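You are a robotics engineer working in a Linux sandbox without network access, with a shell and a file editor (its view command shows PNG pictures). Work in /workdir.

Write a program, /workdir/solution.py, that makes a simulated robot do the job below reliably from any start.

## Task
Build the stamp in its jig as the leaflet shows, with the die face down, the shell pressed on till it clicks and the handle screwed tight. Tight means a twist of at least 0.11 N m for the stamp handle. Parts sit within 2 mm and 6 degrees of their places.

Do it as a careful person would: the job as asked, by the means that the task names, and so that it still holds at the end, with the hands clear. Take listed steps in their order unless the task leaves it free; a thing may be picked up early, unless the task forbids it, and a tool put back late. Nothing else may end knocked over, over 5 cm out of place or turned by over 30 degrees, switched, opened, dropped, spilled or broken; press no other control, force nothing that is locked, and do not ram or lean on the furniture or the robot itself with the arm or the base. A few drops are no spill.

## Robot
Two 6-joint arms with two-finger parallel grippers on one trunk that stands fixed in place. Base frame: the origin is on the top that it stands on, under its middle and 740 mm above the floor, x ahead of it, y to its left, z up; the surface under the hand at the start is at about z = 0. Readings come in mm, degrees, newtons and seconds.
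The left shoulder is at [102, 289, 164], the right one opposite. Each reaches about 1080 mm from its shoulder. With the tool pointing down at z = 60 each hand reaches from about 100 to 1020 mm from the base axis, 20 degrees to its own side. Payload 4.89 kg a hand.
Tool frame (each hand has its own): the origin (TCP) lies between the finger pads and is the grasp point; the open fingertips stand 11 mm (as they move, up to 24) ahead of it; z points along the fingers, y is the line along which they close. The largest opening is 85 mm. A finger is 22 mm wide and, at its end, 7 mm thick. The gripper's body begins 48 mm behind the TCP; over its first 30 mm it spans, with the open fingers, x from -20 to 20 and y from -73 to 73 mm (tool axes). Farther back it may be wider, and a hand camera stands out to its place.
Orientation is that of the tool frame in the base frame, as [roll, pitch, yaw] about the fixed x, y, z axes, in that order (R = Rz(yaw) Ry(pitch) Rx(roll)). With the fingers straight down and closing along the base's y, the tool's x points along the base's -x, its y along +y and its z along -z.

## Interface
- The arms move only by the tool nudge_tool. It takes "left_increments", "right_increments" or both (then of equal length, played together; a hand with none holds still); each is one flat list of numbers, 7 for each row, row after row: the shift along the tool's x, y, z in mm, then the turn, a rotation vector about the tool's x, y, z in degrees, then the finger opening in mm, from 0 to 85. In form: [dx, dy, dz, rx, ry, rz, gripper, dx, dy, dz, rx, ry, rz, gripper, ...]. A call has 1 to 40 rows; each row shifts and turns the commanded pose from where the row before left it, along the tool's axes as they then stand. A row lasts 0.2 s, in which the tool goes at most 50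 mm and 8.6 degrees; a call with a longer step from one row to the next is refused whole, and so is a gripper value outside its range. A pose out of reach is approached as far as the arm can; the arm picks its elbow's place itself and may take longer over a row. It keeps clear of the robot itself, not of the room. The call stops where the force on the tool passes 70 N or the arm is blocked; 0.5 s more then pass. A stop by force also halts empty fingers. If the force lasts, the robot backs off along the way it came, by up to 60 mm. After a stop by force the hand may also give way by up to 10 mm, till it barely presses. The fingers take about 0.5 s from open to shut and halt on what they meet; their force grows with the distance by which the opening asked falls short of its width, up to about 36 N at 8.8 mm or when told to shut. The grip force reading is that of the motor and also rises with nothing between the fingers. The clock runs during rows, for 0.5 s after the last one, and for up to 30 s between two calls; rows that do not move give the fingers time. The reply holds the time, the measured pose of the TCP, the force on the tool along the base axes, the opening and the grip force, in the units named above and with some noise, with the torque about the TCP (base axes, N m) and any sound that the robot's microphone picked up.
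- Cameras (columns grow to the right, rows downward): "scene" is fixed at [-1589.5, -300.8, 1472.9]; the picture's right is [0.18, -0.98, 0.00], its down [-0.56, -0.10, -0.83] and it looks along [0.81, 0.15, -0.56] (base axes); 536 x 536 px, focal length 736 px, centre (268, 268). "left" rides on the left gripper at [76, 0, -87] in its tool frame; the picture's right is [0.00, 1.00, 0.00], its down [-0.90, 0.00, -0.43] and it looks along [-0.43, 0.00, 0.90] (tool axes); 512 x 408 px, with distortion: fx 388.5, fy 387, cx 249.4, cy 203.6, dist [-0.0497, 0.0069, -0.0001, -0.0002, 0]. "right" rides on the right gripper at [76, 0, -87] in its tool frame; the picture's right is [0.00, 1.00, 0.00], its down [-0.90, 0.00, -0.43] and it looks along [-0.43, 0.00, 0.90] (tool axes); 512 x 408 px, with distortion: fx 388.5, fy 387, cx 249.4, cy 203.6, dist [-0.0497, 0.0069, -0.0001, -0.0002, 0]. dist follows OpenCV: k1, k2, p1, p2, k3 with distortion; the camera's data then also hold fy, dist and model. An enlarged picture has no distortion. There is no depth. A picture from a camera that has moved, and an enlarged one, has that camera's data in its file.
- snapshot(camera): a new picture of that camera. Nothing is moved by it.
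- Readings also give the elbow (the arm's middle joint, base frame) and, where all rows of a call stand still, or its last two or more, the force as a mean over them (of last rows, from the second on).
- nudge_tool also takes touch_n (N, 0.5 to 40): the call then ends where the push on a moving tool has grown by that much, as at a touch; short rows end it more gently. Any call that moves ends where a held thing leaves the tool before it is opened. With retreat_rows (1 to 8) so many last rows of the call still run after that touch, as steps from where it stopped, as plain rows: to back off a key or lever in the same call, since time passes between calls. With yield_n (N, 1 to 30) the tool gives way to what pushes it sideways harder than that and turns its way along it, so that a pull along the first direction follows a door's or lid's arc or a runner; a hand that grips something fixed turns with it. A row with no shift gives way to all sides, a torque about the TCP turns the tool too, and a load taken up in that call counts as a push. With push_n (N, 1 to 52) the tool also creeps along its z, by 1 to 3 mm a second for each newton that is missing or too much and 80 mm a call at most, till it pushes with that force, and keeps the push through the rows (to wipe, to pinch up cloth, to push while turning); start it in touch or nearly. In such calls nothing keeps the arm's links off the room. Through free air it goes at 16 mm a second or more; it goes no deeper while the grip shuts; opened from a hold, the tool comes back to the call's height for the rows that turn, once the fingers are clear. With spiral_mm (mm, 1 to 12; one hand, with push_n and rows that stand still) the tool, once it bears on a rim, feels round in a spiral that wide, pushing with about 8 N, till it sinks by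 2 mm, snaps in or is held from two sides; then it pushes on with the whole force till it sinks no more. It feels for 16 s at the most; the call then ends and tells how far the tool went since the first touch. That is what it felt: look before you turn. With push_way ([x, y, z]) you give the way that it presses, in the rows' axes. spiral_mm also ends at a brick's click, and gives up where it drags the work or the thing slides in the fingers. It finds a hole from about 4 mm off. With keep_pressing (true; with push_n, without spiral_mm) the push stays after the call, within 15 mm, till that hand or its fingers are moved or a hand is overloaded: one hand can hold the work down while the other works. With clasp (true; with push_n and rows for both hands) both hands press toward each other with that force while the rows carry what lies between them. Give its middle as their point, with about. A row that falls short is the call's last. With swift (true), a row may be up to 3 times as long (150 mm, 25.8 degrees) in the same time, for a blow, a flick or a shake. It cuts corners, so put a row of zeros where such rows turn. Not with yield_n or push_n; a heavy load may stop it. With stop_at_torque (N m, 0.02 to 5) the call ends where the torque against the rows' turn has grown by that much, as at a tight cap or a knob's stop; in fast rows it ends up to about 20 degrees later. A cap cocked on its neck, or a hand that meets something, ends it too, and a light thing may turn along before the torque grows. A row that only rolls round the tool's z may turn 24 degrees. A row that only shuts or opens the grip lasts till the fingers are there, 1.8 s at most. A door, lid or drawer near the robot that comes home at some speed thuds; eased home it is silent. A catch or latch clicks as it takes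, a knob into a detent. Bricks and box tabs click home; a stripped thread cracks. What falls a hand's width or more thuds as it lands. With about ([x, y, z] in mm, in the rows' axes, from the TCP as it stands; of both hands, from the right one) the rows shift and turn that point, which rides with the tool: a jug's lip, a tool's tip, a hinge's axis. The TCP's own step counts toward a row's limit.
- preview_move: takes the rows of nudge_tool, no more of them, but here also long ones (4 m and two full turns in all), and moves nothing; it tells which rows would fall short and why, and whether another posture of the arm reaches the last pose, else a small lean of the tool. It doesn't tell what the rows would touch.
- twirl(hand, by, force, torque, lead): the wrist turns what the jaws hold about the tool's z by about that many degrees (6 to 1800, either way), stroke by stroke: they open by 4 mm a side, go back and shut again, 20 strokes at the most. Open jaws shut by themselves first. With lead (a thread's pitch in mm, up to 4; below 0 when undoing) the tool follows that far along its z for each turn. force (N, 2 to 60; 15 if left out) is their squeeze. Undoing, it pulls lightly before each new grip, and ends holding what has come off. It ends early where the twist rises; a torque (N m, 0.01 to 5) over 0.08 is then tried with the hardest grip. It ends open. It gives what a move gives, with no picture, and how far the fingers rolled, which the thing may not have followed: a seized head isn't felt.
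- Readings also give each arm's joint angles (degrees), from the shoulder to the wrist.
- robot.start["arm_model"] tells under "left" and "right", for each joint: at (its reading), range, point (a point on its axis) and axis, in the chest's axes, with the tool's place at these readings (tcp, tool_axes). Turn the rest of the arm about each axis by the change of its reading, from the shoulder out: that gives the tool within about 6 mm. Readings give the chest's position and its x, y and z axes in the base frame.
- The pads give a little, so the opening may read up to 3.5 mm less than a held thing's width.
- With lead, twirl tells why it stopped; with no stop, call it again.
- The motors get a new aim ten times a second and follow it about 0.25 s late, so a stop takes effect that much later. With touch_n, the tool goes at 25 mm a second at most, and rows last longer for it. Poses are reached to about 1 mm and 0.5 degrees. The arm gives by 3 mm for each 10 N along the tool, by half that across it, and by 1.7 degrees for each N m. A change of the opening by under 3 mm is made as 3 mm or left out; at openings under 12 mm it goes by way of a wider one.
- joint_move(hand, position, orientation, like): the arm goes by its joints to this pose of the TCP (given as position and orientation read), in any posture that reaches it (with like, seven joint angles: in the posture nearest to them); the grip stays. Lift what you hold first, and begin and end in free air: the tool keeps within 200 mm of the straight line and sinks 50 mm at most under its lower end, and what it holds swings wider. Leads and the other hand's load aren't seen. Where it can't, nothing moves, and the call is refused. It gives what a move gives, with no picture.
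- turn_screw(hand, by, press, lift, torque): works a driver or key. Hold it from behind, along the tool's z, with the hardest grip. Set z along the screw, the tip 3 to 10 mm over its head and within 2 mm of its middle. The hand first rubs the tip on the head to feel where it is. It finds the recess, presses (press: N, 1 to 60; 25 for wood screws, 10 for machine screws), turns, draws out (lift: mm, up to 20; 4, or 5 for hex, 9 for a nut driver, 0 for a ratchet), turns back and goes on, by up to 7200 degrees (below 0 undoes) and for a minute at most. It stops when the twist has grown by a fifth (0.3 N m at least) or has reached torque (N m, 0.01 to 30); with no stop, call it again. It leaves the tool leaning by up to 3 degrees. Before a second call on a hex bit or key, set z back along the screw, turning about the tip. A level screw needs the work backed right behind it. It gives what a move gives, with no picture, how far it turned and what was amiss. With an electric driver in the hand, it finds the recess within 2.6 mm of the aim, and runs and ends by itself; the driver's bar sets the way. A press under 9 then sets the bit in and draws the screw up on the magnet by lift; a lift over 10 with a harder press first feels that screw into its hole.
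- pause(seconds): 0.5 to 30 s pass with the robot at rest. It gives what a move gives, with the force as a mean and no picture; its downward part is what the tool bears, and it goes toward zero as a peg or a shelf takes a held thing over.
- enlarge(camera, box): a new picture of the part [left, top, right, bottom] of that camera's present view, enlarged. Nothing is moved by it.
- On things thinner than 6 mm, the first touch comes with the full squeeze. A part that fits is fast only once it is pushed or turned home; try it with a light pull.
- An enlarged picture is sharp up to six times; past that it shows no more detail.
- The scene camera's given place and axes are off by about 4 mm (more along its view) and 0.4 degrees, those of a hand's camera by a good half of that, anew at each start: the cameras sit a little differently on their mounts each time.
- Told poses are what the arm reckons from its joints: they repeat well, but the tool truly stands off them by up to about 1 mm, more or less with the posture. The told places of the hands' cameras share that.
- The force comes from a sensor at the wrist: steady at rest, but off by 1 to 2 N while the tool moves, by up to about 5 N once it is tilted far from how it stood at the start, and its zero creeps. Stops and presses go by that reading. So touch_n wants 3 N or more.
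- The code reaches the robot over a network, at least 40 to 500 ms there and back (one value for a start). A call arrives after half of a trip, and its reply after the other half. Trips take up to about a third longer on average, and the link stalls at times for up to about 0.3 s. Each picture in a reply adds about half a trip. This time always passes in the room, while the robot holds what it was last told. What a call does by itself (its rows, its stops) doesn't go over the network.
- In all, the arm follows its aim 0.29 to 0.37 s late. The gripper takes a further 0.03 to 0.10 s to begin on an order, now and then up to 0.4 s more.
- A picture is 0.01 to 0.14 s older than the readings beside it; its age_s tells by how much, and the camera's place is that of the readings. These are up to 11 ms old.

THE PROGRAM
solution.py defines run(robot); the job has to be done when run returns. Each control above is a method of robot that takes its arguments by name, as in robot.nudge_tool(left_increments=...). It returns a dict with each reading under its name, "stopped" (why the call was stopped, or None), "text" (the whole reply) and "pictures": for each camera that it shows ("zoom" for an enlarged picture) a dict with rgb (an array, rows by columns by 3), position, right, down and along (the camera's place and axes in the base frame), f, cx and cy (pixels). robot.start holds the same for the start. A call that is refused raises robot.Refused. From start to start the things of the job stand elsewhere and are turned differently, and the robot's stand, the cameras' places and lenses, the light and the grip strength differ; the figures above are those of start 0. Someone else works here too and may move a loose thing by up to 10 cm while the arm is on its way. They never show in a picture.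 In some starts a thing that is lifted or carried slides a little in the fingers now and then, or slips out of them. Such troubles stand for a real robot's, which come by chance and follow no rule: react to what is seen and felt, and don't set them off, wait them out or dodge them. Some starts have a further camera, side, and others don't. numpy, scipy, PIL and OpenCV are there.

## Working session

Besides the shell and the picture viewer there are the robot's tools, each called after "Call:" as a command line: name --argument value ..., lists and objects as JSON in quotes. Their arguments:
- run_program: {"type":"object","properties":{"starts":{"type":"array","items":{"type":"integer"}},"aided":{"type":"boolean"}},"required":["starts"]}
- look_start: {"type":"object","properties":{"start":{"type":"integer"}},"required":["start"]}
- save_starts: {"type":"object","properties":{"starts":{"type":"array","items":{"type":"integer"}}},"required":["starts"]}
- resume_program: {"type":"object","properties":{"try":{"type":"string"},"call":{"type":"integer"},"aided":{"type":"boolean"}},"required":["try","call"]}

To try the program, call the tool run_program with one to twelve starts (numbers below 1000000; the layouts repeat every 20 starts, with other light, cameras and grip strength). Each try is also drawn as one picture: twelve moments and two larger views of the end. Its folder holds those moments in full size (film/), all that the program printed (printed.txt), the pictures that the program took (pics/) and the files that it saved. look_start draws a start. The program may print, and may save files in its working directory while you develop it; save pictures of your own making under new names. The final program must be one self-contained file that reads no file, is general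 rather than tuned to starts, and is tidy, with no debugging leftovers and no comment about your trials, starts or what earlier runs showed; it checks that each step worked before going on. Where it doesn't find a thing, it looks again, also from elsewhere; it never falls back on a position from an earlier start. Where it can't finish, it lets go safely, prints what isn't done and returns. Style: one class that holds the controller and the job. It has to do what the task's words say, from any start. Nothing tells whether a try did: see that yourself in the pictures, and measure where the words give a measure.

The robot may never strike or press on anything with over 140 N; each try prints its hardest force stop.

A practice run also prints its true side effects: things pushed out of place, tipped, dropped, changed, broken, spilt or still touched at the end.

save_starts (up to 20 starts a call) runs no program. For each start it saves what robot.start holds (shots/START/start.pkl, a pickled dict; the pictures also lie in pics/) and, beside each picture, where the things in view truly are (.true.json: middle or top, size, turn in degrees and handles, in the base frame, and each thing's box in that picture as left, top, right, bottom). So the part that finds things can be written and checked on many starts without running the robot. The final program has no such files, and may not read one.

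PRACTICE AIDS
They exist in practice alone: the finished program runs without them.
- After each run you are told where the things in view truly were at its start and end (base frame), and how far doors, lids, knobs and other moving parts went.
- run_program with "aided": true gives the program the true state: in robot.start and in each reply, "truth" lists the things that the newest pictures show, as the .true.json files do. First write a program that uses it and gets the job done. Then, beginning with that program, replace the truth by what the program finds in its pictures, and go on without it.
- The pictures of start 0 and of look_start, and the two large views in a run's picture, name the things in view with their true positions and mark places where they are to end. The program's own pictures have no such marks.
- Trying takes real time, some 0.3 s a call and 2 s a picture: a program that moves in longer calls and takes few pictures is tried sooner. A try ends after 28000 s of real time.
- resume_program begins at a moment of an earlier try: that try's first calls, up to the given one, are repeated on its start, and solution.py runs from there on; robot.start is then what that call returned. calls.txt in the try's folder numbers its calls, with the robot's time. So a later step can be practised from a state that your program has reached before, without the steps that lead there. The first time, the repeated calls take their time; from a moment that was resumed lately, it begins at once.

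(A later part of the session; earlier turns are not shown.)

View /workdir/pics/m1.png

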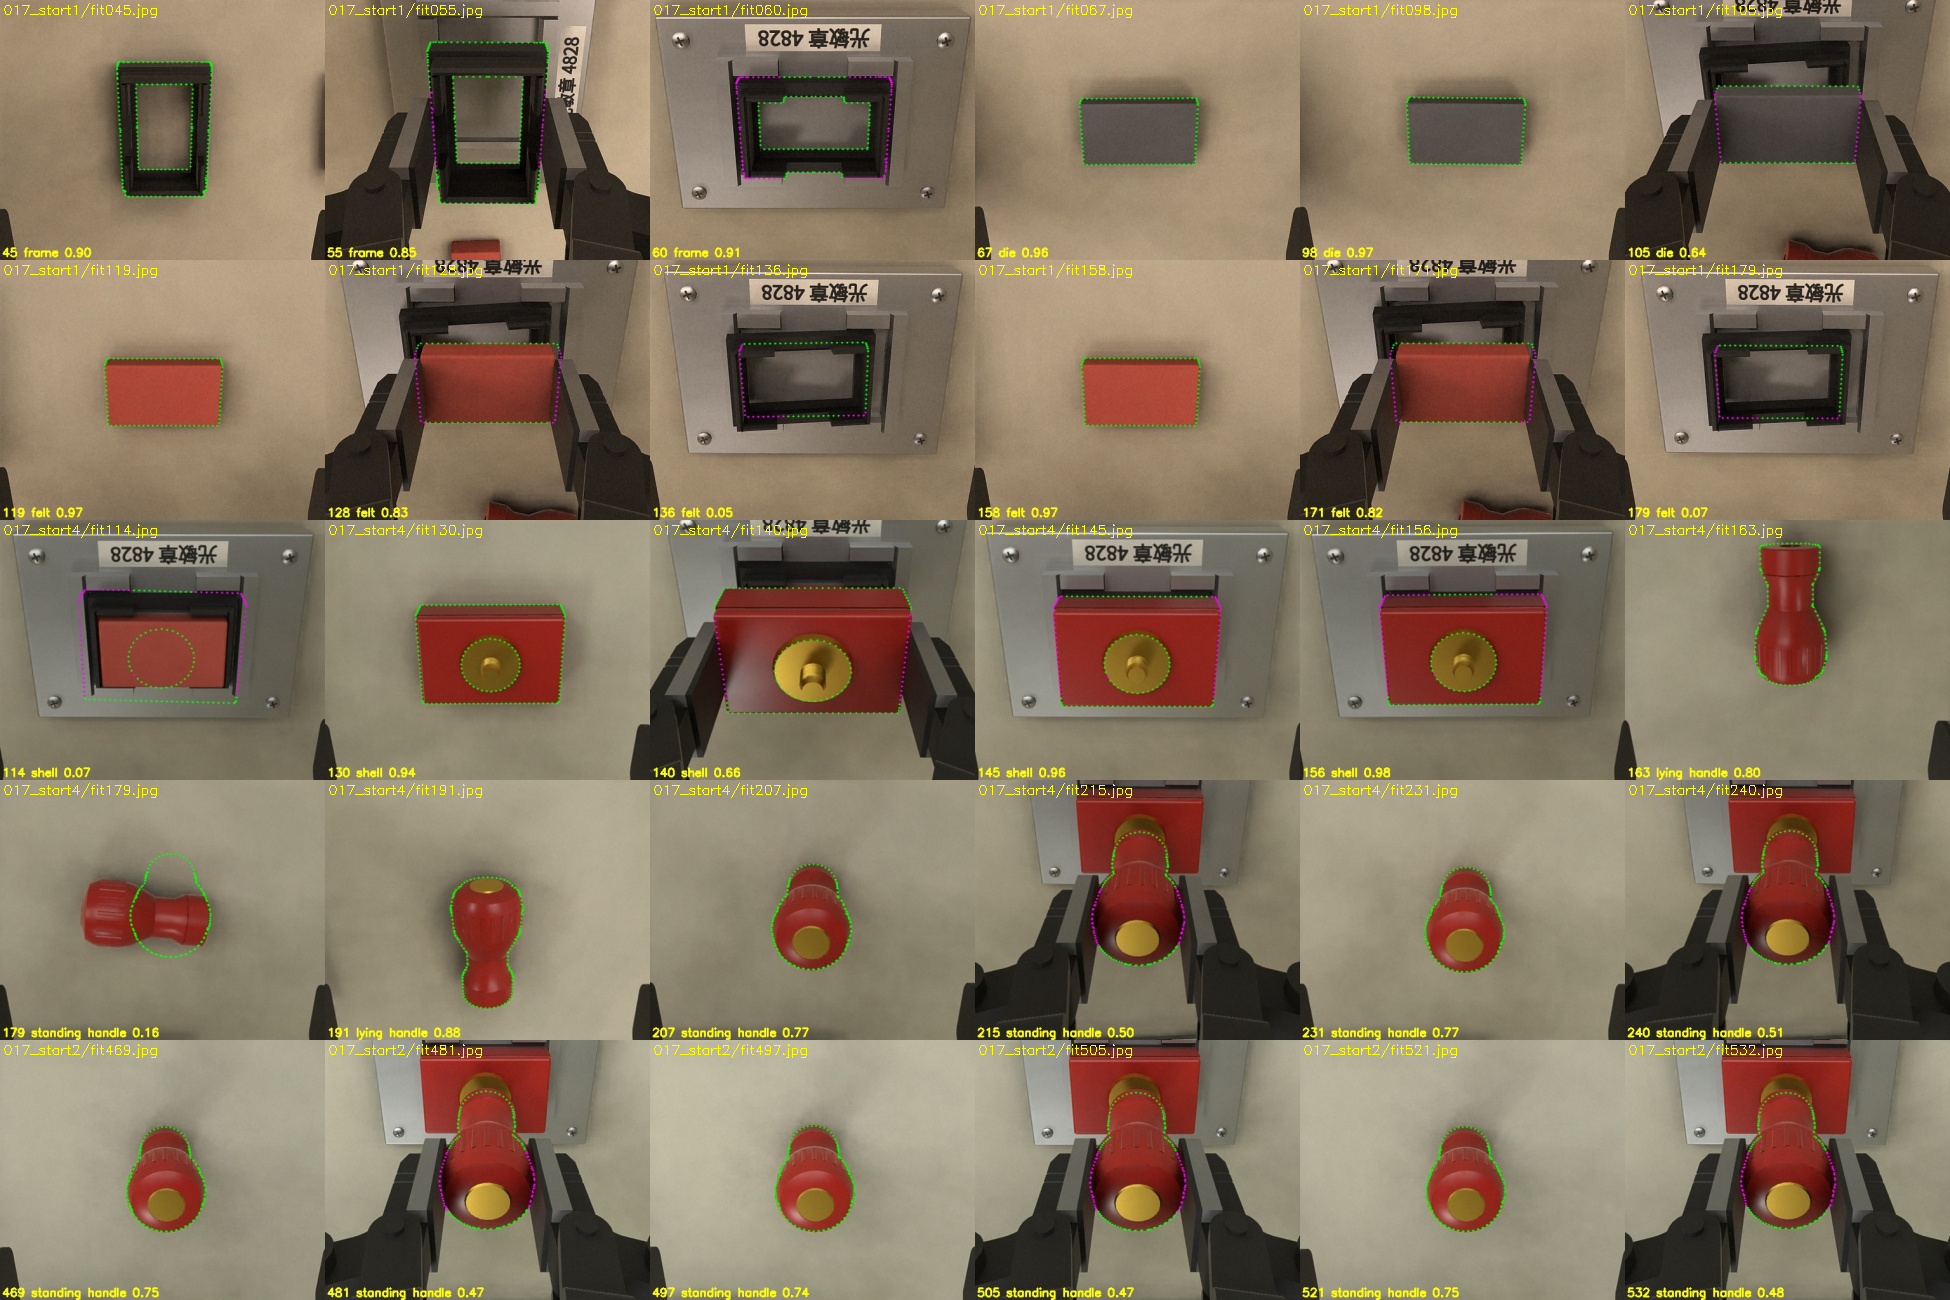

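```bash
cd /workdir && wc -l core.py && cat core.py
```

```text
715 core.py
"""Builds the stamp in its jig: frame, die, felt, shell and handle.

Lengths are in mm and angles in degrees. A stop of the tool is (x, y, z, yaw, pitch); at yaw 0 and
pitch 0 the fingers point down, close along y, and the hand's camera is on the robot's side.
"""
from itertools import product
from types import SimpleNamespace

import cv2
import numpy as np
from scipy.ndimage import gaussian_filter1d, median_filter
from scipy.spatial.transform import Rotation
from scipy.stats import qmc

X, Y, Z = np.eye(3)
SIDE = {"left": 1, "right": -1}
OTHER = {"left": "right", "right": "left"}
TRIES = 8
HUB = 110         # height of the tool between jobs
CARRY = 38        # height of a carried part's underside
COLLAR = 28       # top of the frame's collar in the jig
STUD = 46         # top of the shell's stud in the jig
SCREWED = 94      # top of the handle when it is screwed home
PITCH = 1.25
TWIST = 0.18

# Footprint, height of the underside once in the jig, and the grips in order of preference:
# (tool's turn from the long side, width between the pads, fingertips above the underside).
PARTS = {
    "frame": SimpleNamespace(size=(58, 38), seat=12, grips=((0, 38, 2.5), (90, 54.2, 9.3))),
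    "die": SimpleNamespace(size=(48, 28), seat=12, grips=((90, 48, 4.3), (0, 28, 4.3))),
    "felt": SimpleNamespace(size=(48, 28), seat=22, grips=((90, 48, 3.5), (0, 28, 3.5))),
    "shell": SimpleNamespace(size=(60, 40), seat=20.2, grips=((90, 60, 5), (0, 40, 5))),
    "lying handle": SimpleNamespace(size=(86, 30), grips=((0, 30, 7),)),
    "standing handle": SimpleNamespace(size=(30, 30), grips=((0, 30, 35),)),
    "jig": SimpleNamespace(size=(116, 84)),
}
SHAPES = {"handle": ("lying handle", "standing handle")}

# Views of the table as (x, y towards the other arm, z, pitch).
SURVEY = ((302, 0, 359, -25), (302, 190, 359, -25), (302, -190, 359, -25), (300, -120, 330, -5),
          (300, 120, 330, -5), (340, 300, 330, -10), (210, 0, 350, -30), (210, -130, 340, -35),
          (220, 150, 340, -35), (380, -300, 330, -10), (380, 60, 350, -25), (400, 330, 340, -35))


class StampBuilder:
    def __init__(self, robot):
        self.robot = robot
        self.state = robot.start
        self.hand = "right"
        self.opening = dict.fromkeys(SIDE, 85.0)
        self.swing = dict.fromkeys(SIDE)
        self.cameras = {hand: self.mounting(hand) for hand in SIDE}
        self.models = self.make_models()
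        self.spread = qmc.Sobol(4, seed=0).random(4096) * 2 - 1
        self.todo = ["frame", "die", "felt", "shell", "handle"]
        self.things = {}
        self.jigs = {}
        self.slack = np.zeros(3)
        self.held = None
        self.heard = ""

    # Geometry

    @staticmethod
    def turn(axis, degrees):
        return Rotation.from_euler(axis, degrees, degrees=True).as_matrix()

    @staticmethod
    def heading(axes):
        return np.degrees(np.arctan2(-axes[0, 1], axes[1, 1]))

    @staticmethod
    def fold(degrees, period=180):
        return (degrees + period / 2) % period - period / 2

    @staticmethod
    def tip(opening):
        """How far the fingertips stand ahead of the tool's origin."""
        return np.sqrt(57 ** 2 - (opening / 2 - 6) ** 2) - 33

    @staticmethod
    def block(x, y, z):
        return np.array(list(product(x, y, z)), float)

    @staticmethod
    def mirrored(*pieces):
        return [np.array(piece) * (a, b, 1) for piece in pieces for a in (1, -1) for b in (1, -1)]

    def attitude(self, yaw, pitch=0):
        return self.turn("z", yaw) @ self.turn("y", 180 - pitch)

    def make_models(self):
        """Each thing as convex solids and drawn lines, standing on z = 0 with its long side along x."""
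        def slab(length, width, *z):
            return self.block((-length / 2, length / 2), (-width / 2, width / 2), z)

        def ring(radius, z, count=20):
            angles = np.linspace(0, 2 * np.pi, count + 1)
            return np.c_[radius * np.cos(angles), radius * np.sin(angles), np.full(count + 1, z)]

        def model(cue, least, solids, lines=()):
            return SimpleNamespace(cue=cue, least=least, solids=solids, lines=lines)

        rings = [ring(*step) for step in ((11.8, 0), (11.9, 9), (9.2, 15), (9.3, 24), (14.5, 35),
                                          (15.5, 46), (14, 52), (11.2, 55))]
        handle = [np.r_[low, high] for low, high in zip(rings, rings[1:])]
        frame = self.mirrored(
            self.block((24.4, 29), (0, 19), (0, 7.3)), self.block((0, 29), (14.4, 19), (0, 7.3)),
            self.block((22.15, 25), (0, 15), (0, 3)), self.block((0, 25), (12.15, 15), (0, 3)),
            self.block((24.4, 27.1), (0, 17.1), (7, 15.5)), self.block((11.1, 27.1), (14.4, 17.1), (7, 15.5)))
        jig = self.mirrored(
            [(0, 41.7, 11.7), (57.7, 41.7, 11.7), (57.7, 0, 11.7)],
            [(31.3, 0, 18), (31.3, 26.5, 18), (36.4, 26.5, 18), (36.4, 0, 18)],
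            [(29.4, 21.4, 18), (13.2, 21.4, 18), (13.2, 26.5, 18), (29.4, 26.5, 18)],
            ring(3.6, 12.3, 10) + (49.2, 33.1, 0))
        return {
            "jig": model("light", 0.55, [], jig),
            "frame": model("black", 0.7, frame),
            "die": model("grey", 0.82, [slab(47.9, 27.9, 3.2, 9.7)]),
            "felt": model("red", 0.86, [slab(47.9, 27.8, 0.4, 8.7)]),
            "shell": model("red", 0.72, [np.r_[slab(60, 40, 0, 13.7), slab(57.8, 37.6, 17.5)]], [ring(12.1, 19)]),
            "standing handle": model("red", 0.78, handle),
            "lying handle": model("red", 0.76, [(s - 43 * Z) @ self.turn("y", 85).T + 15.3 * Z for s in handle]),
        }

    # Arms

    def read(self, name, hand=None):
        return np.array(self.state[f"{hand or self.hand}_{name}"], float)

    def tool(self, hand=None):
        return self.read("position", hand), self.turn("xyz", self.read("orientation", hand))

    def here(self, hand=None):
        """The tool's present stop, its yaw counted as far as the wrist is wound."""
        (place, axes), joints = self.tool(hand), self.read("joint angles", hand)
        wound = SIDE[hand or self.hand] * (joints[-1] - joints[0])
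        return np.r_[place, wound + self.fold(self.heading(axes) - wound, 360),
                     np.degrees(np.arctan2(-axes[2, 0], -axes[2, 2]))]

    def call(self, control, **arguments):
        self.state = getattr(self.robot, control)(**arguments)
        self.heard += str(self.state.get("heard") or "")

    def route(self, stops, hand, step, arc):
        (place, axes), last, rows = self.tool(hand), self.here(hand), []
        for stop in np.array(stops, float):
            count = int(max(np.linalg.norm((stop - last)[:3]) / step, np.linalg.norm((stop - last)[3:]) / arc)) + 1
            for point in np.linspace(last, stop, count + 1)[1:]:
                aim = self.attitude(*point[3:])
                roll = Rotation.from_matrix(axes.T @ aim).as_rotvec(degrees=True)
                rows.append([*(point[:3] - place) @ axes, *roll])
                place, axes = point[:3], aim
            last = stop
        return rows

    def increments(self, rows, hand):
        return {f"{hand}_increments": [float(v) for row in rows for v in (*row, self.opening[hand])]}

    def play(self, rows, hand=None, **options):
        """Runs the rows; false if they were stopped."""
        for first in range(0, len(rows), 40):
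            self.call("nudge_tool", **self.increments(rows[first:first + 40], hand or self.hand), **options)
            if self.state["stopped"]:
                return False
        return True

    def move(self, *stops, hand=None, step=45):
        return self.play(self.route(stops, hand, step, 7.5) + [[0] * 6] * 2, hand)

    def reaches(self, *stops):
        rows = self.route(stops, self.hand, 300, 60)
        return self.robot.preview_move(**self.increments(rows, self.hand))["text"].startswith("every row")

    def shift(self, way, step=20, **options):
        count = int(np.linalg.norm(way) / step) + 1
        return self.play([[*way @ self.tool()[1] / count, 0, 0, 0]] * count + [[0] * 6] * 2, **options)

    def to_height(self, z, step=20, **options):
        return self.shift((z - self.here()[2]) * Z, step, **options)

    def rise(self, z=HUB):
        return self.here()[2] > z - 2 or self.to_height(z)

    def settle(self, stop):
        """Brings the tool closely to a stop; the arm answers small corrections only after a detour."""
        going = self.move(stop)
        for _ in range(8):
            miss = np.array(stop) - self.here()
            if not going or (np.linalg.norm(miss[:2]) < 0.4 and abs(miss[3]) < 0.5):
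                break
            aim = self.here() + miss * (0.6 if np.abs(miss).max() < 1 else 1)
            going = self.move(aim + (2, 2, 2, 1, 0), aim)
        return going

    def grip(self, opening):
        self.opening[self.hand] = float(np.clip(opening, 0, 85))
        self.play([[0] * 6] * 4)

    def swing_to(self, hand, swing):
        """Folds an arm up over its shoulder, turned outwards by swing; None brings it back to work."""
        def folded(angle):
            x, y, _ = self.turn("z", angle) @ (220 - max(0, angle - 90), -127, 0) + (60, 420, 0)
            return x, SIDE[hand] * y, 670, SIDE[hand] * angle, 0

        start, gate = self.swing[hand], (400, SIDE[hand] * 420, 600, 0, 0)
        if start == swing:
            return
        stops = [folded(angle) for angle in np.linspace(start or 0, swing or 0, 6)]
        if start is None:
            stops = [(*self.here(hand)[:2], 400, 0, 0), gate] + stops
        if swing is None:
            stops += [gate, (320, 0, 350, 0, 0)]
        if not self.move(*stops, hand=hand):
            raise RuntimeError(f"the {hand} arm was stopped on its way")
        self.swing[hand] = swing

    def use(self, hand, swing=90):
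        self.swing_to(OTHER[hand], swing)
        self.swing_to(hand, None)
        self.hand = hand
        if hand not in self.jigs:
            self.calibrate()

    # Pictures

    def mounting(self, hand):
        picture, (place, axes) = self.robot.start["pictures"][hand], self.tool(hand)
        return dict(picture, position=(np.array(picture["position"]) - place) @ axes,
                    axes=np.array([picture[key] for key in ("right", "down", "along")]) @ axes)

    def view(self, centre=None, half=50):
        """A picture from the working hand: whole, or enlarged to half this size round a point."""
        camera, (place, axes) = self.cameras[self.hand], self.tool()
        pose = dict(position=place + axes @ camera["position"], axes=camera["axes"] @ axes.T,
                    tool=(place, axes), opening=self.read("grip_width"))
        if centre is None:
            return dict(self.robot.snapshot(camera=self.hand)["pictures"][self.hand], **pose)
        middle = self.project(dict(camera, **pose), centre)
        size = half * camera["f"] / np.linalg.norm(centre - pose["position"])
        box = np.clip(np.r_[middle - size, middle + size], 0, camera["rgb"].shape[1::-1] * 2)
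        return dict(self.robot.enlarge(camera=self.hand, box=box.astype(int).tolist())["pictures"]["zoom"], **pose)

    @staticmethod
    def project(view, points):
        local = (points - view["position"]) @ view["axes"].T
        flat = local[..., :2] / np.maximum(local[..., 2:], 10)
        k1, k2 = view.get("dist", (0, 0))[:2]
        square = np.minimum((flat ** 2).sum(-1, keepdims=True), 2)
        flat = flat * (1 + k1 * square + k2 * square ** 2)
        return flat * (view["f"], view.get("fy", view["f"])) + (view["cx"], view["cy"])

    @staticmethod
    def sample(image, pixels):
        return cv2.remap(image, np.float32(pixels), None, cv2.INTER_LINEAR, borderMode=cv2.BORDER_REPLICATE)

    @staticmethod
    def cue(view, name):
        """An image in which things of one colour stand out by more than 1, whatever the light."""
        weights = {"red": (3.3, -1.65, -1.65), "black": (-1.1, -1.1, -1.1), "grey": (-7.5, -7.5, 11.25),
                   "blue": (-12.5, -12.5, 25), "light": (4, 4, 4)}[name]
        return np.log(np.float32(view["rgb"]) + 10) @ np.float32(weights)

    def cover(self, view, solids):
        mask = np.zeros(view["rgb"].shape[:2], np.float32)
        for solid in solids:
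            cv2.fillConvexPoly(mask, cv2.convexHull(np.int32(self.project(view, solid) * 16)), 1, shift=4)
        return mask

    def hidden(self, view, screens=()):
        """Where the picture's border, the fingers or further solids are in the way."""
        (place, axes), y, z = view["tool"], view["opening"] / 2, self.tip(view["opening"])
        finger = (self.block((-12, 12), (y - 1, y + 9), (z + 1, z - 38)),
                  np.r_[self.block((-14, 14), (y + 2, y + 13), [z - 14]), self.block((-20, 20), (y, y + 36), (z - 42, z - 55))])
        mask = self.cover(view, [s * (1, side, 1) @ axes.T + place for s in finger for side in (1, -1)] + list(screens))
        mask[[0, -1]] = mask[:, [0, -1]] = 1
        return mask

    def outline(self, view, shape, place, axes):
        """Points on a model's silhouette and lines: in space, in the picture, their normals, which is which."""
        model = self.models[shape]
        solids = [solid @ axes.T + place for solid in model.solids]
        hulls = [s[cv2.convexHull(np.float32(self.project(view, s)), returnPoints=False)[:, 0]] for s in solids]
        lines = [np.r_[hull, hull[:1]] for hull in hulls] + [line @ axes.T + place for line in model.lines]
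        starts, ways = np.vstack([line[:-1] for line in lines]), np.vstack([np.diff(line, axis=0) for line in lines])
        lengths = np.linalg.norm(ways, axis=1)
        ends = np.cumsum(lengths)
        marks = np.arange(0.5, ends[-1], 2)
        index = np.searchsorted(ends, marks)
        points = starts[index] + ways[index] * (1 - (ends[index] - marks) / lengths[index])[:, None]
        pixels = self.project(view, points)
        along = self.project(view, points + 0.01 * ways[index]) - pixels
        normals = along[:, ::-1] * (1, -1) / (np.linalg.norm(along, axis=1, keepdims=True) + 1e-9)
        rim = index < sum(map(len, hulls))
        outer = ~rim | (self.sample(self.cover(view, solids), [pixels + 2 * normals])[0] < 0.5)
        return points[outer], pixels[outer], normals[outer], rim[outer]

    def fit(self, view, shape, place, axes, shifts, turns=(), screens=()):
        """Lays a model on the picture's edges, within the given shifts and turns of a guess."""
        image, hidden = self.cue(view, self.models[shape].cue), self.hidden(view, screens)
        freedom = np.array([np.r_[s, 0, 0, 0] for s in shifts] + [np.r_[0, 0, 0, np.radians(t)] for t in turns])
        scale = view["f"] / np.linalg.norm(place - view["position"])
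        for size, blur in ((1, 1), (0.35, 0.6), (0.12, 0.4), (0.05, 0.3)):
            marks = self.outline(view, shape, place, axes)
            seen = self.sample(hidden, [marks[1]])[0] == 0
            if seen.sum() < 12:
                return SimpleNamespace(shape=shape, place=place, axes=axes, score=0, seen=0)
< truncated lines 311-399 >
...                       "jig", place, axes, shifts, [2 * Z]) for view in views]
                measured = np.concatenate([fit.place for fit in fits])
                solution = np.linalg.lstsq(system, measured, rcond=None)[0]
                place[:2], error = solution[:2], error + solution[2:]
                axes = Rotation.from_matrix([fit.axes for fit in fits]).mean().as_matrix()
            if np.abs(system @ solution - measured).max() < 1 and np.mean([fit.score for fit in fits]) > 0.5:
                self.cameras[self.hand]["position"] += error
                self.jigs[self.hand] = np.r_[place[:2], self.heading(axes)]
                self.things["jig"] = SimpleNamespace(shape="jig", place=place, axes=axes)
                return
            del self.things["jig"]
        raise RuntimeError("the jig could not be made out")

    # Handling

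    def site(self, z, turn=0):
        """The stop over the stamp's middle, with the tool turned so far from its long side."""
        x, y, yaw = self.jigs[self.hand] + self.slack
        return np.array([x, y, z, self.fold(yaw + turn), 0])

    def go_home(self):
        self.rise()
        self.move(self.site(HUB, 90))

    def forget(self):
        self.things = {"jig": self.things["jig"]}

    def room(self, thing, yaw, opening):
        """The gap that the open fingers keep from the other things."""
        fingers = self.block(np.linspace(-11, 11, 5), np.outer((1, -1), opening / 2 + np.array([0, 4, 8])).ravel(), [0])
        fingers = fingers @ self.turn("z", yaw).T + thing.place
        gaps = [np.abs((fingers - other.place) @ other.axes)[:, :2] - np.array(PARTS[other.shape].size) / 2
                for other in self.things.values() if other is not thing]
        return np.vstack(gaps).max(1).min()

    def choose_grip(self, thing):
        """The roomiest grip that an arm reaches; changes arms where the present one can't."""
        grips = []
        for rank, (turn, width, tips) in enumerate(PARTS[thing.shape].grips):
            first = 0 if thing.shape == "standing handle" else self.fold(self.heading(thing.axes) + turn)
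            for yaw, spare in product((first, first - 180, first + 180), (16, 8)):
                room = min(self.room(thing, yaw, width + spare), 5)
                grips.append(SimpleNamespace(yaw=yaw, turn=turn, width=width, opening=width + spare, tips=tips,
                                             cost=rank + abs(yaw) / 120 - spare / 4 - 3 * room))
        grips.sort(key=lambda grip: grip.cost)
        far = "right" if thing.place[1] > 0 else "left"
        postures = [(self.hand, self.swing[OTHER[self.hand]]), (OTHER[self.hand], 90), (far, -30), (far, 120)]
        for hand, swing in postures:
            self.rise()
            self.use(hand, swing)
            self.go_home()
            for grip in grips:
                low = grip.tips + self.tip(grip.width)
                if self.reaches(*((*thing.place[:2], z, grip.yaw, 0) for z in (HUB, low))):
                    return grip
        raise RuntimeError(f"the {thing.shape} is out of reach")

    def look_at(self, thing, yaw):
        """Measures a thing from just above it; None if it is no longer there."""
        top = np.vstack(self.models[thing.shape].solids)[:, 2].max()
        self.opening[self.hand] = 85
        self.move((*thing.place[:2], HUB, yaw, 0), (*thing.place[:2], 80 + top / 2, yaw, 0))
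        view = self.view(thing.place + top / 2 * Z, 55)
        thing = self.fit(view, thing.shape, thing.place, thing.axes, (10 * X, 10 * Y), [15 * Z])
        return thing if thing.score > 0.7 else None

    def holding(self):
        return self.opening[self.hand] + 3 < self.read("grip_width") < self.held.width + 2

    def seize(self, thing, width):
        """Shuts the fingers on a thing and notes where it then sits in them."""
        self.grip(width - 10)
        place, axes = self.tool()
        twist = self.fold(self.heading(axes) - self.heading(thing.axes), 90)
        self.held = SimpleNamespace(shape=thing.shape, width=width, origin=self.here(),
                                    place=(thing.place - place) @ axes * (1, 0, 1),
                                    axes=axes.T @ self.turn("z", twist) @ thing.axes)
        if not self.holding():
            self.release()
        return self.held is not None

    def release(self):
        self.grip(self.held.width + 18)
        self.held = None

    def pick(self, name):
        """Takes a thing from the table, from above."""
        grip = self.choose_grip(self.find(name))
        thing = self.look_at(self.things[name], grip.yaw)
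        if thing is None:
            return None
        if thing.shape != "standing handle":
            grip.yaw += self.fold(self.heading(thing.axes) + grip.turn - grip.yaw)
        low = grip.tips + self.tip(grip.width)
        self.opening[self.hand] = grip.opening
        self.move((*thing.place[:2], low + 30, grip.yaw, 0))
        if self.to_height(low, 4, touch_n=6) and self.seize(thing, grip.width):
            return grip
        return None

    def carry(self, underside, *stops):
        """Lifts the held thing and takes it along the stops; false if it was lost."""
        going = self.to_height(self.held.origin[2] + underside, 10) and self.move(*stops, step=25)
        if not (going and self.holding()):
            self.let_go()
        return self.held is not None

    def steady(self):
        """Whether the held thing still sits in the fingers as it was taken."""
        place, axes = self.tool()
        expected = place + axes @ self.held.place
        seen = self.fit(self.view(place + 15 * axes[:, 2], 45), self.held.shape, expected,
                        axes @ self.held.axes, [6 * axes[:, 0]])
        return self.holding() and seen.score > 0.5 and np.linalg.norm(seen.place - expected) < 1

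    def set_down(self, stop):
        """Lowers the held thing at a stop till the table bears it, and lets go."""
        if self.move(np.r_[stop[:2], self.here()[2], stop[3:]], stop + (0, 0, 15, 0, 0), step=25):
            self.to_height(stop[2] - 5, 2, touch_n=4)
        self.release()

    def let_go(self):
        """Puts a thing that is still held back where it was taken from."""
        if self.held and self.holding():
            self.rise(self.held.origin[2] + STUD + 6)
            self.set_down(self.held.origin)
        elif self.held:
            self.release()

    def probe(self, expected, opening):
        """Feels with both fingertips for the height of what lies in the jig."""
        self.opening[self.hand] = opening
        ahead = self.tip(opening)
        self.move(self.site(ahead + max(expected + 8, STUD), 90))
        self.to_height(ahead + expected - 4, 2, touch_n=5)
        return self.here()[2] - ahead

    # The job

    def insert(self, name, grip):
        """Lowers a picked part into the jig and lets it go."""
        rest = self.held.origin[2]
        stop = self.site(rest + CARRY, grip.turn)
        if abs(stop[3]) > 80:
            stop[3] = grip.yaw + self.fold(stop[3] - grip.yaw) if abs(grip.yaw) < 170 else stop[3]
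        stop[:2] -= (self.attitude(stop[3]) @ self.held.place)[:2]
        if not self.carry(CARRY, stop):
            return
        goal = rest + PARTS[name].seat
        if name in ("die", "felt"):
            goal = COLLAR + 0.7 + self.tip(self.read("grip_width"))
        if self.settle(stop) and self.steady():
            self.to_height(goal - 2 * (name in ("frame", "shell")), 2, touch_n=5)
            if self.holding() and self.here()[2] < goal + 1.5:
                self.release()
        self.let_go()

    def seated(self, name):
        """Checks by sight and by touch that a part lies in its place."""
        self.opening[self.hand] = 85
        self.rise(95)
        self.move(self.site(100, 90))
        x, y, yaw = self.jigs[self.hand]
        place, axes = np.array([x, y, PARTS[name].seat]), self.turn("z", yaw)
        if name != "die":
            walls = self.mirrored(self.block((29.4, 36.4), (0, 26.5), (12, 18)), self.block((13, 30), (19.4, 26.5), (12, 18)))
            seen = self.fit(self.view(place + 8 * Z), name, place, axes, (5 * X, 5 * Y), [8 * Z],
                            [wall @ axes.T + (x, y, 0) for wall in walls])
            slack = np.r_[seen.place[:2] - (x, y), self.fold(self.heading(seen.axes) - yaw)]
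            if seen.score < 0.5 or np.linalg.norm(slack[:2]) > 2 or abs(slack[2]) > 3:
                return False
            if name != "felt":
                self.slack = slack
        top, opening = {"frame": (COLLAR, 46), "die": (22, 24), "felt": (31, 24), "shell": (37.5, 30)}[name]
        return abs(self.probe(top, opening) - top) < 1.5

    def install(self, name):
        for _ in range(TRIES):
            grip = self.pick(name)
            if grip:
                self.insert(name, grip)
                if self.seated(name):
                    del self.things[name]
                    return
            self.forget()
        raise RuntimeError(f"the {name} would not go into its place")

    def click(self):
        """With the fingertips on the shell, presses harder step by step till it is heard to snap."""
        idle = self.read("contact_force")[2]
        while "snap" not in self.heard:
            if self.read("contact_force")[2] - idle > 45 or self.here()[2] < self.tip(30) + 33:
                raise RuntimeError("the shell did not click")
            self.shift(-2 * Z, 1)
        self.rise(75)
        if not self.seated("shell"):
            raise RuntimeError("the shell does not sit level")

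    def free_spot(self, z, pitch=0):
        """A stop on the robot's side of the jig where the handle can be turned over."""
        return np.array([min(200, self.site(0)[0] - 100), -80 * SIDE[self.hand], z, 90 * SIDE[self.hand], pitch])

    def slanted_grip(self, handle):
        """The stop for taking the lying handle from over its knob end, if the hand has room there."""
        way, jig = handle.axes[:, 0], self.things["jig"].place
        camera = handle.place + 110 * way
        if camera[0] > max(handle.place[0] - 20, jig[0] + 40):
            return None
        if min(np.linalg.norm(handle.place + reach * way - jig) for reach in (0, 40, 80, 120)) < 95:
            return None
        first = self.fold(self.heading(handle.axes) + 180, 360)
        for yaw in (first, first - 360 * np.sign(first)):
            stop = np.r_[handle.place + 15.3 * Z - 16 * self.attitude(yaw, 25)[:, 2], yaw, 25]
            if self.reaches(np.r_[stop[:2], HUB, stop[3:]], stop):
                return stop
        return None

    def lay_out_handle(self):
        """Lays the handle on the free spot, its knob pointing across the table."""
        grip = self.pick("handle")
        if not grip:
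            return self.forget()
        stop = self.free_spot(self.held.origin[2])
        if (self.attitude(stop[3]) @ self.held.axes)[1, 0] * stop[1] < 0:
            stop[3] *= -1
        held = self.held
        if not self.carry(STUD + 6, stop + (0, 0, STUD + 6, 0, 0)):
            return self.forget()
        self.set_down(stop)
        self.things["handle"] = SimpleNamespace(shape=held.shape, place=stop[:3] * (1, 1, 0),
                                                axes=self.turn("z", -stop[3] if stop[3] * stop[1] < 0 else stop[3]))

    def stand_handle(self, yaw):
        """Takes the lying handle at a slant and tips it upright on the free spot."""
        handle = self.look_at(self.things["handle"], self.fold(yaw))
        stop = self.slanted_grip(handle) if handle else None
        if stop is None:
            return self.forget()
        approach = 45 * self.attitude(*stop[3:])[:, 2]
        self.opening[self.hand] = 50
        self.move(np.r_[stop[:2] - approach[:2], HUB, stop[3:]], stop - np.r_[approach, 0, 0])
        if not (self.shift(stop[:3] - self.here()[:3], 4, touch_n=6) and self.seize(handle, 30)):
            return self.forget()
        spot = self.free_spot(51.5, -60)
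        if not self.carry(STUD + 10, np.r_[spot[:2], 88, spot[3], 25], spot + (0, 0, 30, 0, 0)):
            return self.forget()
        self.set_down(spot)
        place, axes = self.tool()
        self.grip(60)
        self.shift(-45 * axes[:, 2])
        self.move(np.r_[self.here()[:2], HUB + 15, spot[3], -45], np.r_[spot[:2], HUB + 15, 0, 0])
        self.things["handle"] = SimpleNamespace(shape="standing handle", axes=np.eye(3),
                                                place=(place + 16 * axes[:, 2]) * (1, 1, 0))

    def set_on_stud(self):
        """Sets the standing handle on the stud, and keeps hold of it."""
        grip = self.pick("handle")
        if not grip:
            return False
        rest = self.held.origin[2]
        stop = self.site(rest + STUD + 6, 90)
        stop[:2] -= (self.attitude(stop[3]) @ self.held.place)[:2]
        if self.carry(STUD + 6, stop) and self.settle(stop) and self.steady():
            self.to_height(rest + STUD - 6, 2, touch_n=4)
            if self.holding() and self.here()[2] < rest + STUD - 1:
                return True
        self.let_go()
        return False

    def screw(self):
        self.shift(-2 * Z, 1)
        for _ in range(3):
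            self.call("twirl", hand=self.hand, by=1800, force=15, torque=TWIST, lead=PITCH)
            if self.state["stopped"]:
                break
        tight = "rose to the torque" in str(self.state["stopped"])
        self.release()
        self.rise(SCREWED + 40)
        if not tight or abs(self.probe(SCREWED, 4) - SCREWED) > 1.5:
            raise RuntimeError("the handle did not screw down tight")

    def mount_handle(self):
        for _ in range(2 * TRIES):
            handle = self.find("handle")
            if handle.shape == "standing handle":
                if self.set_on_stud():
                    return self.screw()
                self.forget()
                continue
            self.go_home()
            stop = self.slanted_grip(handle)
            if stop is None:
                self.lay_out_handle()
            else:
                self.stand_handle(stop[3])
        raise RuntimeError("the handle would not go onto the stud")

    def build(self):
        try:
            for hand in SIDE:
                self.move((*self.here(hand)[:2], 400, 0, 0), hand=hand)
            self.use("right")
            for name in list(self.todo):
                if name == "handle":
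                    self.mount_handle()
                else:
                    self.install(name)
                if name == "shell":
                    self.click()
                self.todo.remove(name)
            print("The stamp is built.")
        except (RuntimeError, self.robot.Refused) as trouble:
            print(f"Not done: {', '.join(self.todo)} ({trouble}).")
            self.let_go()
        self.rise(200)


def run(robot):
    StampBuilder(robot).build()
```

```bash
cd /workdir && cat dev.py lg.sh sm.sh mont.py; ls runs | tail -30
```

```text
# ---------------- development wrapper ----------------
def _dev():
    import time, functools, pickle
    S = StampBuilder; log = open('log.txt', 'w', buffering=1); depth = [0]; truth = {}; count = [0]
    def short(v):
        if isinstance(v, SimpleNamespace):
            d = dict(vars(v))
            if 'axes' in d: d['yaw'] = S.heading(d.pop('axes'))
            return '<' + ' '.join(f'{k}={short(x)}' for k, x in d.items()) + '>'
        if isinstance(v, dict): return 'view' if 'rgb' in v else str(v)
        if isinstance(v, (list, tuple, np.ndarray)): return '[' + ','.join(short(x) for x in v) + ']'
        if isinstance(v, (float, np.floating)): return f'{v:.2f}'.rstrip('0').rstrip('.')
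        return str(v)
    def say(*a): print('  ' * depth[0] + ' '.join(map(str, a)), file=log)
    def tr(name):
        for k, t in truth.items():
            if name.split()[-1] in k and ('stamp' in k or 'felt' in k): return f"true {t['centre']} y{t['yaw']} t{t['tilt']}"
        return ''
    def wrap(name):
        f = getattr(S, name)
        @functools.wraps(f)
        def g(self, *a, **k):
            say(f'{name}({",".join(short(x) for x in a)}) t={self.state["time"]} #{count[0]}'); depth[0] += 1
            try: r = f(self, *a, **k)
            finally: depth[0] -= 1
            say(f'<{name} -> {short(r)} @{short(self.here())} w={self.read("grip_width")}')
            return r
        setattr(S, name, g)
    for n in globals().get('WRAP', 'install pick insert seated probe click search calibrate swing_to steady let_go set_down lay_out_handle stand_handle set_on_stud screw settle look_at choose_grip seize rescue clear_away turn_over twist_held').split():
        if hasattr(S, n): wrap(n)
    fit0 = S.fit
    def fit(self, view, shape, *a, **k):
        r = fit0(self, view, shape, *a, **k)
        if 'dist' not in view and shape != 'jig' or 'dist' in view and r.score > self.models[shape].least:
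            say('spot' if 'dist' in view else 'fit', short(r), 'from', short(a[0]), tr(shape), f'#{count[0]}')
        if 'dist' not in view and shape != 'jig':
            im = view['rgb'][..., ::-1].copy(); hid = self.hidden(view, a[4] if len(a) > 4 else k.get('screens', ()))
            for u in self.outline(view, shape, r.place, r.axes)[1]:
                ok = self.sample(hid, [[u]])[0, 0] == 0
                cv2.circle(im, tuple(int(c) for c in u * 16), 16, (0, 255, 0) if ok else (255, 0, 255), -1, cv2.LINE_AA, 4)
            cv2.putText(im, f'{count[0]} {shape} {r.score:.2f}', (3, im.shape[0] - 6), 0, .6, (0, 255, 255), 2)
            cv2.imwrite(f'fit{count[0]:03d}.jpg', im)
            pickle.dump((view, shape, a, k, dict(truth)), open(f'fit{count[0]:03d}.pkl', 'wb'))
        return r
    S.fit = fit
    class Link:
        def __init__(s, robot): s.r = robot; s.start = robot.start; s.Refused = robot.Refused
        def __getattr__(s, k):
            f = getattr(s.r, k)
            def g(**a):
                r = f(**a); count[0] += 1
                for t in r.get('truth', []): truth[t['name']] = t
                h = 'left' if 'left_increments' in a or a.get('hand') == 'left' else 'right'
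                if k != 'preview_move' and (r.get('stopped') or r.get('heard') or 'reach' in r['text'] or k == 'twirl'):
                    say('!', k, f'#{count[0]}', str(r.get('stopped'))[:110], r.get('heard') or '', r.get(h + '_position'), 'F', r.get(h + '_contact_force'), 'w', r.get(h + '_grip_width'), r.get('fingers rolled', ''), 'SHORT ' + r['text'][r['text'].find('reach') - 80:][:200].replace('\n', ' ') if 'reach' in r['text'] else '')
                return r
            return g
    def run(robot):
        t0 = time.process_time(); b = S(Link(robot))
        try: b.build()
        finally: say('cpu', time.process_time() - t0, b.jigs)
    return run
run = _dev()
#!/bin/bash
# compact log: lg.sh RUN
grep -vE "swing_to|^ *(spot|search|<search|settle\(|steady\(|look_at|<look_at|choose_grip|seize\(|probe\(|pick\(|<pick|<insert|<let_go|set_down|<install)" $1/log.txt | sed -e 's/stopped in row \([0-9]*\) ([a-z]* hand): the force on the tool changed\([^[]*\)/touch /' -e 's/^ *//' -e 's/shape=//g' -e 's/nudge_tool //' | cut -c1-${2:-170}
#!/bin/bash
# summary of dev logs
for d in "$@"; do echo "== $d"; grep -E "^ *(! |<steady|<seated -> False|<probe|<look_at -> None|cpu|swing_to\((left|right),(-30|120)|calibrate|<seize -> False|lay_out|stand_handle|rescue|turn_over)" $d/log.txt | grep -v "changed by as much" | sed -e 's/^ *//' -e 's/the commanded pose.*one//' -e 's/nudge_tool //' | cut -c1-150; done
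import cv2,numpy as np,sys
def mont(files,cols,out,w=None,labels=None):
    ims=[cv2.imread(f) if isinstance(f,str) else f for f in files]
    if w: ims=[cv2.resize(i,(w,int(i.shape[0]*w/i.shape[1])),interpolation=cv2.INTER_AREA if w<i.shape[1] else cv2.INTER_CUBIC) for i in ims]
    H=max(i.shape[0] for i in ims);W=max(i.shape[1] for i in ims)
    rows=(len(ims)+cols-1)//cols
    o=np.zeros((rows*H,cols*W,3),np.uint8)
    for k,i in enumerate(ims):
        r,c=divmod(k,cols); o[r*H:r*H+i.shape[0],c*W:c*W+i.shape[1]]=i
        if labels: cv2.putText(o,str(labels[k]),(c*W+3,r*H+14),0,0.45,(0,255,255),1)
    cv2.imwrite(out,o)
if __name__=='__main__':
    out,cols,w=sys.argv[1],int(sys.argv[2]),int(sys.argv[3]); fs=sys.argv[4:]
    mont(fs,cols,out,w or None,[f.replace('runs/','').replace('pics/','').replace('.png','')[-34:] for f in fs])
004_start0
005_start0
006_start0
007_start0
008_start0
009_start0
010_start0
011_start1
011_start17
011_start19
011_start3
012_start0
013_start0
014_start21
014_start42
015_start105
015_start126
015_start147
015_start168
015_start189
015_start21
015_start210
015_start42
015_start63
015_start84
016_start0
017_start1
017_start2
017_start3
017_start4
```

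```bash
cd /workdir && sed -n 252,365p core.py
```

```text
        return flat * (view["f"], view.get("fy", view["f"])) + (view["cx"], view["cy"])

    @staticmethod
    def sample(image, pixels):
        return cv2.remap(image, np.float32(pixels), None, cv2.INTER_LINEAR, borderMode=cv2.BORDER_REPLICATE)

    @staticmethod
    def cue(view, name):
        """An image in which things of one colour stand out by more than 1, whatever the light."""
        weights = {"red": (3.3, -1.65, -1.65), "black": (-1.1, -1.1, -1.1), "grey": (-7.5, -7.5, 11.25),
                   "blue": (-12.5, -12.5, 25), "light": (4, 4, 4)}[name]
        return np.log(np.float32(view["rgb"]) + 10) @ np.float32(weights)

    def cover(self, view, solids):
        mask = np.zeros(view["rgb"].shape[:2], np.float32)
        for solid in solids:
            cv2.fillConvexPoly(mask, cv2.convexHull(np.int32(self.project(view, solid) * 16)), 1, shift=4)
        return mask

    def hidden(self, view, screens=()):
        """Where the picture's border, the fingers or further solids are in the way."""
        (place, axes), y, z = view["tool"], view["opening"] / 2, self.tip(view["opening"])
        finger = (self.block((-12, 12), (y - 1, y + 9), (z + 1, z - 38)),
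                  np.r_[self.block((-14, 14), (y + 2, y + 13), [z - 14]), self.block((-20, 20), (y, y + 36), (z - 42, z - 55))])
        mask = self.cover(view, [s * (1, side, 1) @ axes.T + place for s in finger for side in (1, -1)] + list(screens))
        mask[[0, -1]] = mask[:, [0, -1]] = 1
        return mask

    def outline(self, view, shape, place, axes):
        """Points on a model's silhouette and lines: in space, in the picture, their normals, which is which."""
        model = self.models[shape]
        solids = [solid @ axes.T + place for solid in model.solids]
        hulls = [s[cv2.convexHull(np.float32(self.project(view, s)), returnPoints=False)[:, 0]] for s in solids]
        lines = [np.r_[hull, hull[:1]] for hull in hulls] + [line @ axes.T + place for line in model.lines]
        starts, ways = np.vstack([line[:-1] for line in lines]), np.vstack([np.diff(line, axis=0) for line in lines])
        lengths = np.linalg.norm(ways, axis=1)
        ends = np.cumsum(lengths)
        marks = np.arange(0.5, ends[-1], 2)
        index = np.searchsorted(ends, marks)
        points = starts[index] + ways[index] * (1 - (ends[index] - marks) / lengths[index])[:, None]
        pixels = self.project(view, points)
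        along = self.project(view, points + 0.01 * ways[index]) - pixels
        normals = along[:, ::-1] * (1, -1) / (np.linalg.norm(along, axis=1, keepdims=True) + 1e-9)
        rim = index < sum(map(len, hulls))
        outer = ~rim | (self.sample(self.cover(view, solids), [pixels + 2 * normals])[0] < 0.5)
        return points[outer], pixels[outer], normals[outer], rim[outer]

    def fit(self, view, shape, place, axes, shifts, turns=(), screens=()):
        """Lays a model on the picture's edges, within the given shifts and turns of a guess."""
        image, hidden = self.cue(view, self.models[shape].cue), self.hidden(view, screens)
        freedom = np.array([np.r_[s, 0, 0, 0] for s in shifts] + [np.r_[0, 0, 0, np.radians(t)] for t in turns])
        scale = view["f"] / np.linalg.norm(place - view["position"])
        for size, blur in ((1, 1), (0.35, 0.6), (0.12, 0.4), (0.05, 0.3)):
            marks = self.outline(view, shape, place, axes)
            seen = self.sample(hidden, [marks[1]])[0] == 0
            if seen.sum() < 12:
                return SimpleNamespace(shape=shape, place=place, axes=axes, score=0, seen=0)
            points, pixels, normals, rim = (mark[seen] for mark in marks)
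            moves = freedom[:, None, :3] + np.cross(freedom[:, None, 3:], points - place)
            slopes = ((self.project(view, points + 0.01 * moves) - pixels) * normals).sum(-1) / 0.01
            trials = size * self.spread[:16 * 4 ** len(freedom), :len(freedom)]
            offsets = np.rint(2 * trials @ slopes).astype(int)
            span, sigma = np.abs(offsets).max() + int(6 * scale) + 4, 2 * max(blur * scale, 0.8)
            profiles = self.sample(image, pixels[:, None] + np.arange(-span, span + 1)[:, None] / 2 * normals[:, None])
            edges = -2.5 * sigma * gaussian_filter1d(profiles, sigma, order=1)
            edges = np.where(rim[:, None], np.maximum(edges, 0), np.abs(edges))
            edges /= np.maximum(edges.max(1, keepdims=True), 1)
            scores = edges[np.arange(len(edges)), offsets + span].mean(1)
            twist = np.average(trials, 0, np.exp((scores - scores.max()) / 0.005)) @ freedom
            place, axes = place + twist[:3], Rotation.from_rotvec(twist[3:]).as_matrix() @ axes
        return SimpleNamespace(shape=shape, place=place, axes=axes, score=scores.max(), seen=seen.mean())

    def spot(self, view, shape):
        """The places on the table where a picture shows a model."""
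        model = self.models[shape]
        solids = model.solids or [np.vstack(model.lines)]
        image = self.cue(view, "blue" if shape == "jig" else model.cue)
        ground = median_filter(cv2.resize(image, None, fx=1 / 12, fy=1 / 12, interpolation=cv2.INTER_AREA), 15)
        image = cv2.GaussianBlur(image - cv2.resize(ground, image.shape[::-1]), (0, 0), 1)
        image = np.clip(image, 0, 3 if shape == "frame" else 2) * (1 - self.hidden(view))
        cells = np.moveaxis(np.mgrid[-30:630:3, -480:480:3, 0:1][..., 0], 0, -1).astype(float)
        plan = self.sample(image, self.project(view, cells + np.vstack(solids)[:, 2].max() / 2 * Z))
        above = dict(position=3000 * Z, axes=np.array([Y, X, -Z]), f=1000, cx=27, cy=27, rgb=np.zeros((55, 55)))
        yaws = range(0, {"lying handle": 360, "standing handle": 1}.get(shape, 180), 10)
        matches = []
        for yaw in yaws:
            inside = self.cover(above, [solid @ self.turn("z", yaw).T for solid in solids])
            around = cv2.dilate(inside, np.ones((7, 7))) - inside
            matches.append(cv2.filter2D(plan, -1, inside / inside.sum() - around / around.sum()))
        best, found = np.max(matches, 0), []
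        for _ in range(4):
            cell = np.unravel_index(best.argmax(), best.shape)
            if best[cell] < 0.8:
                break
            yaw = yaws[np.argmax([match[cell] for match in matches])]
            found.append(self.fit(view, shape, cells[cell], self.turn("z", yaw), (7 * X, 7 * Y), [12 * Z]))
            best[np.linalg.norm(cells - cells[cell], axis=-1) < 40] = 0
        return [thing for thing in found if thing.score > model.least and thing.seen > 0.7]

    def search(self, names):
        """Looks from one place after another till two views agree on each thing, which a print can't fake."""
        sightings = []
        self.rise()
        self.grip(85)
        for x, y, z, pitch in SURVEY:
            missing = [name for name in names if name not in self.things]
            stop = (x, -SIDE[self.hand] * y, z, 0, pitch)
            if not missing or not self.reaches(stop):
                continue
            self.move(stop)
            view, earlier = self.view(), list(sightings)
            for name in missing:
                found = [thing for shape in SHAPES.get(name, [name]) for thing in self.spot(view, shape)]
                sightings += found
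```

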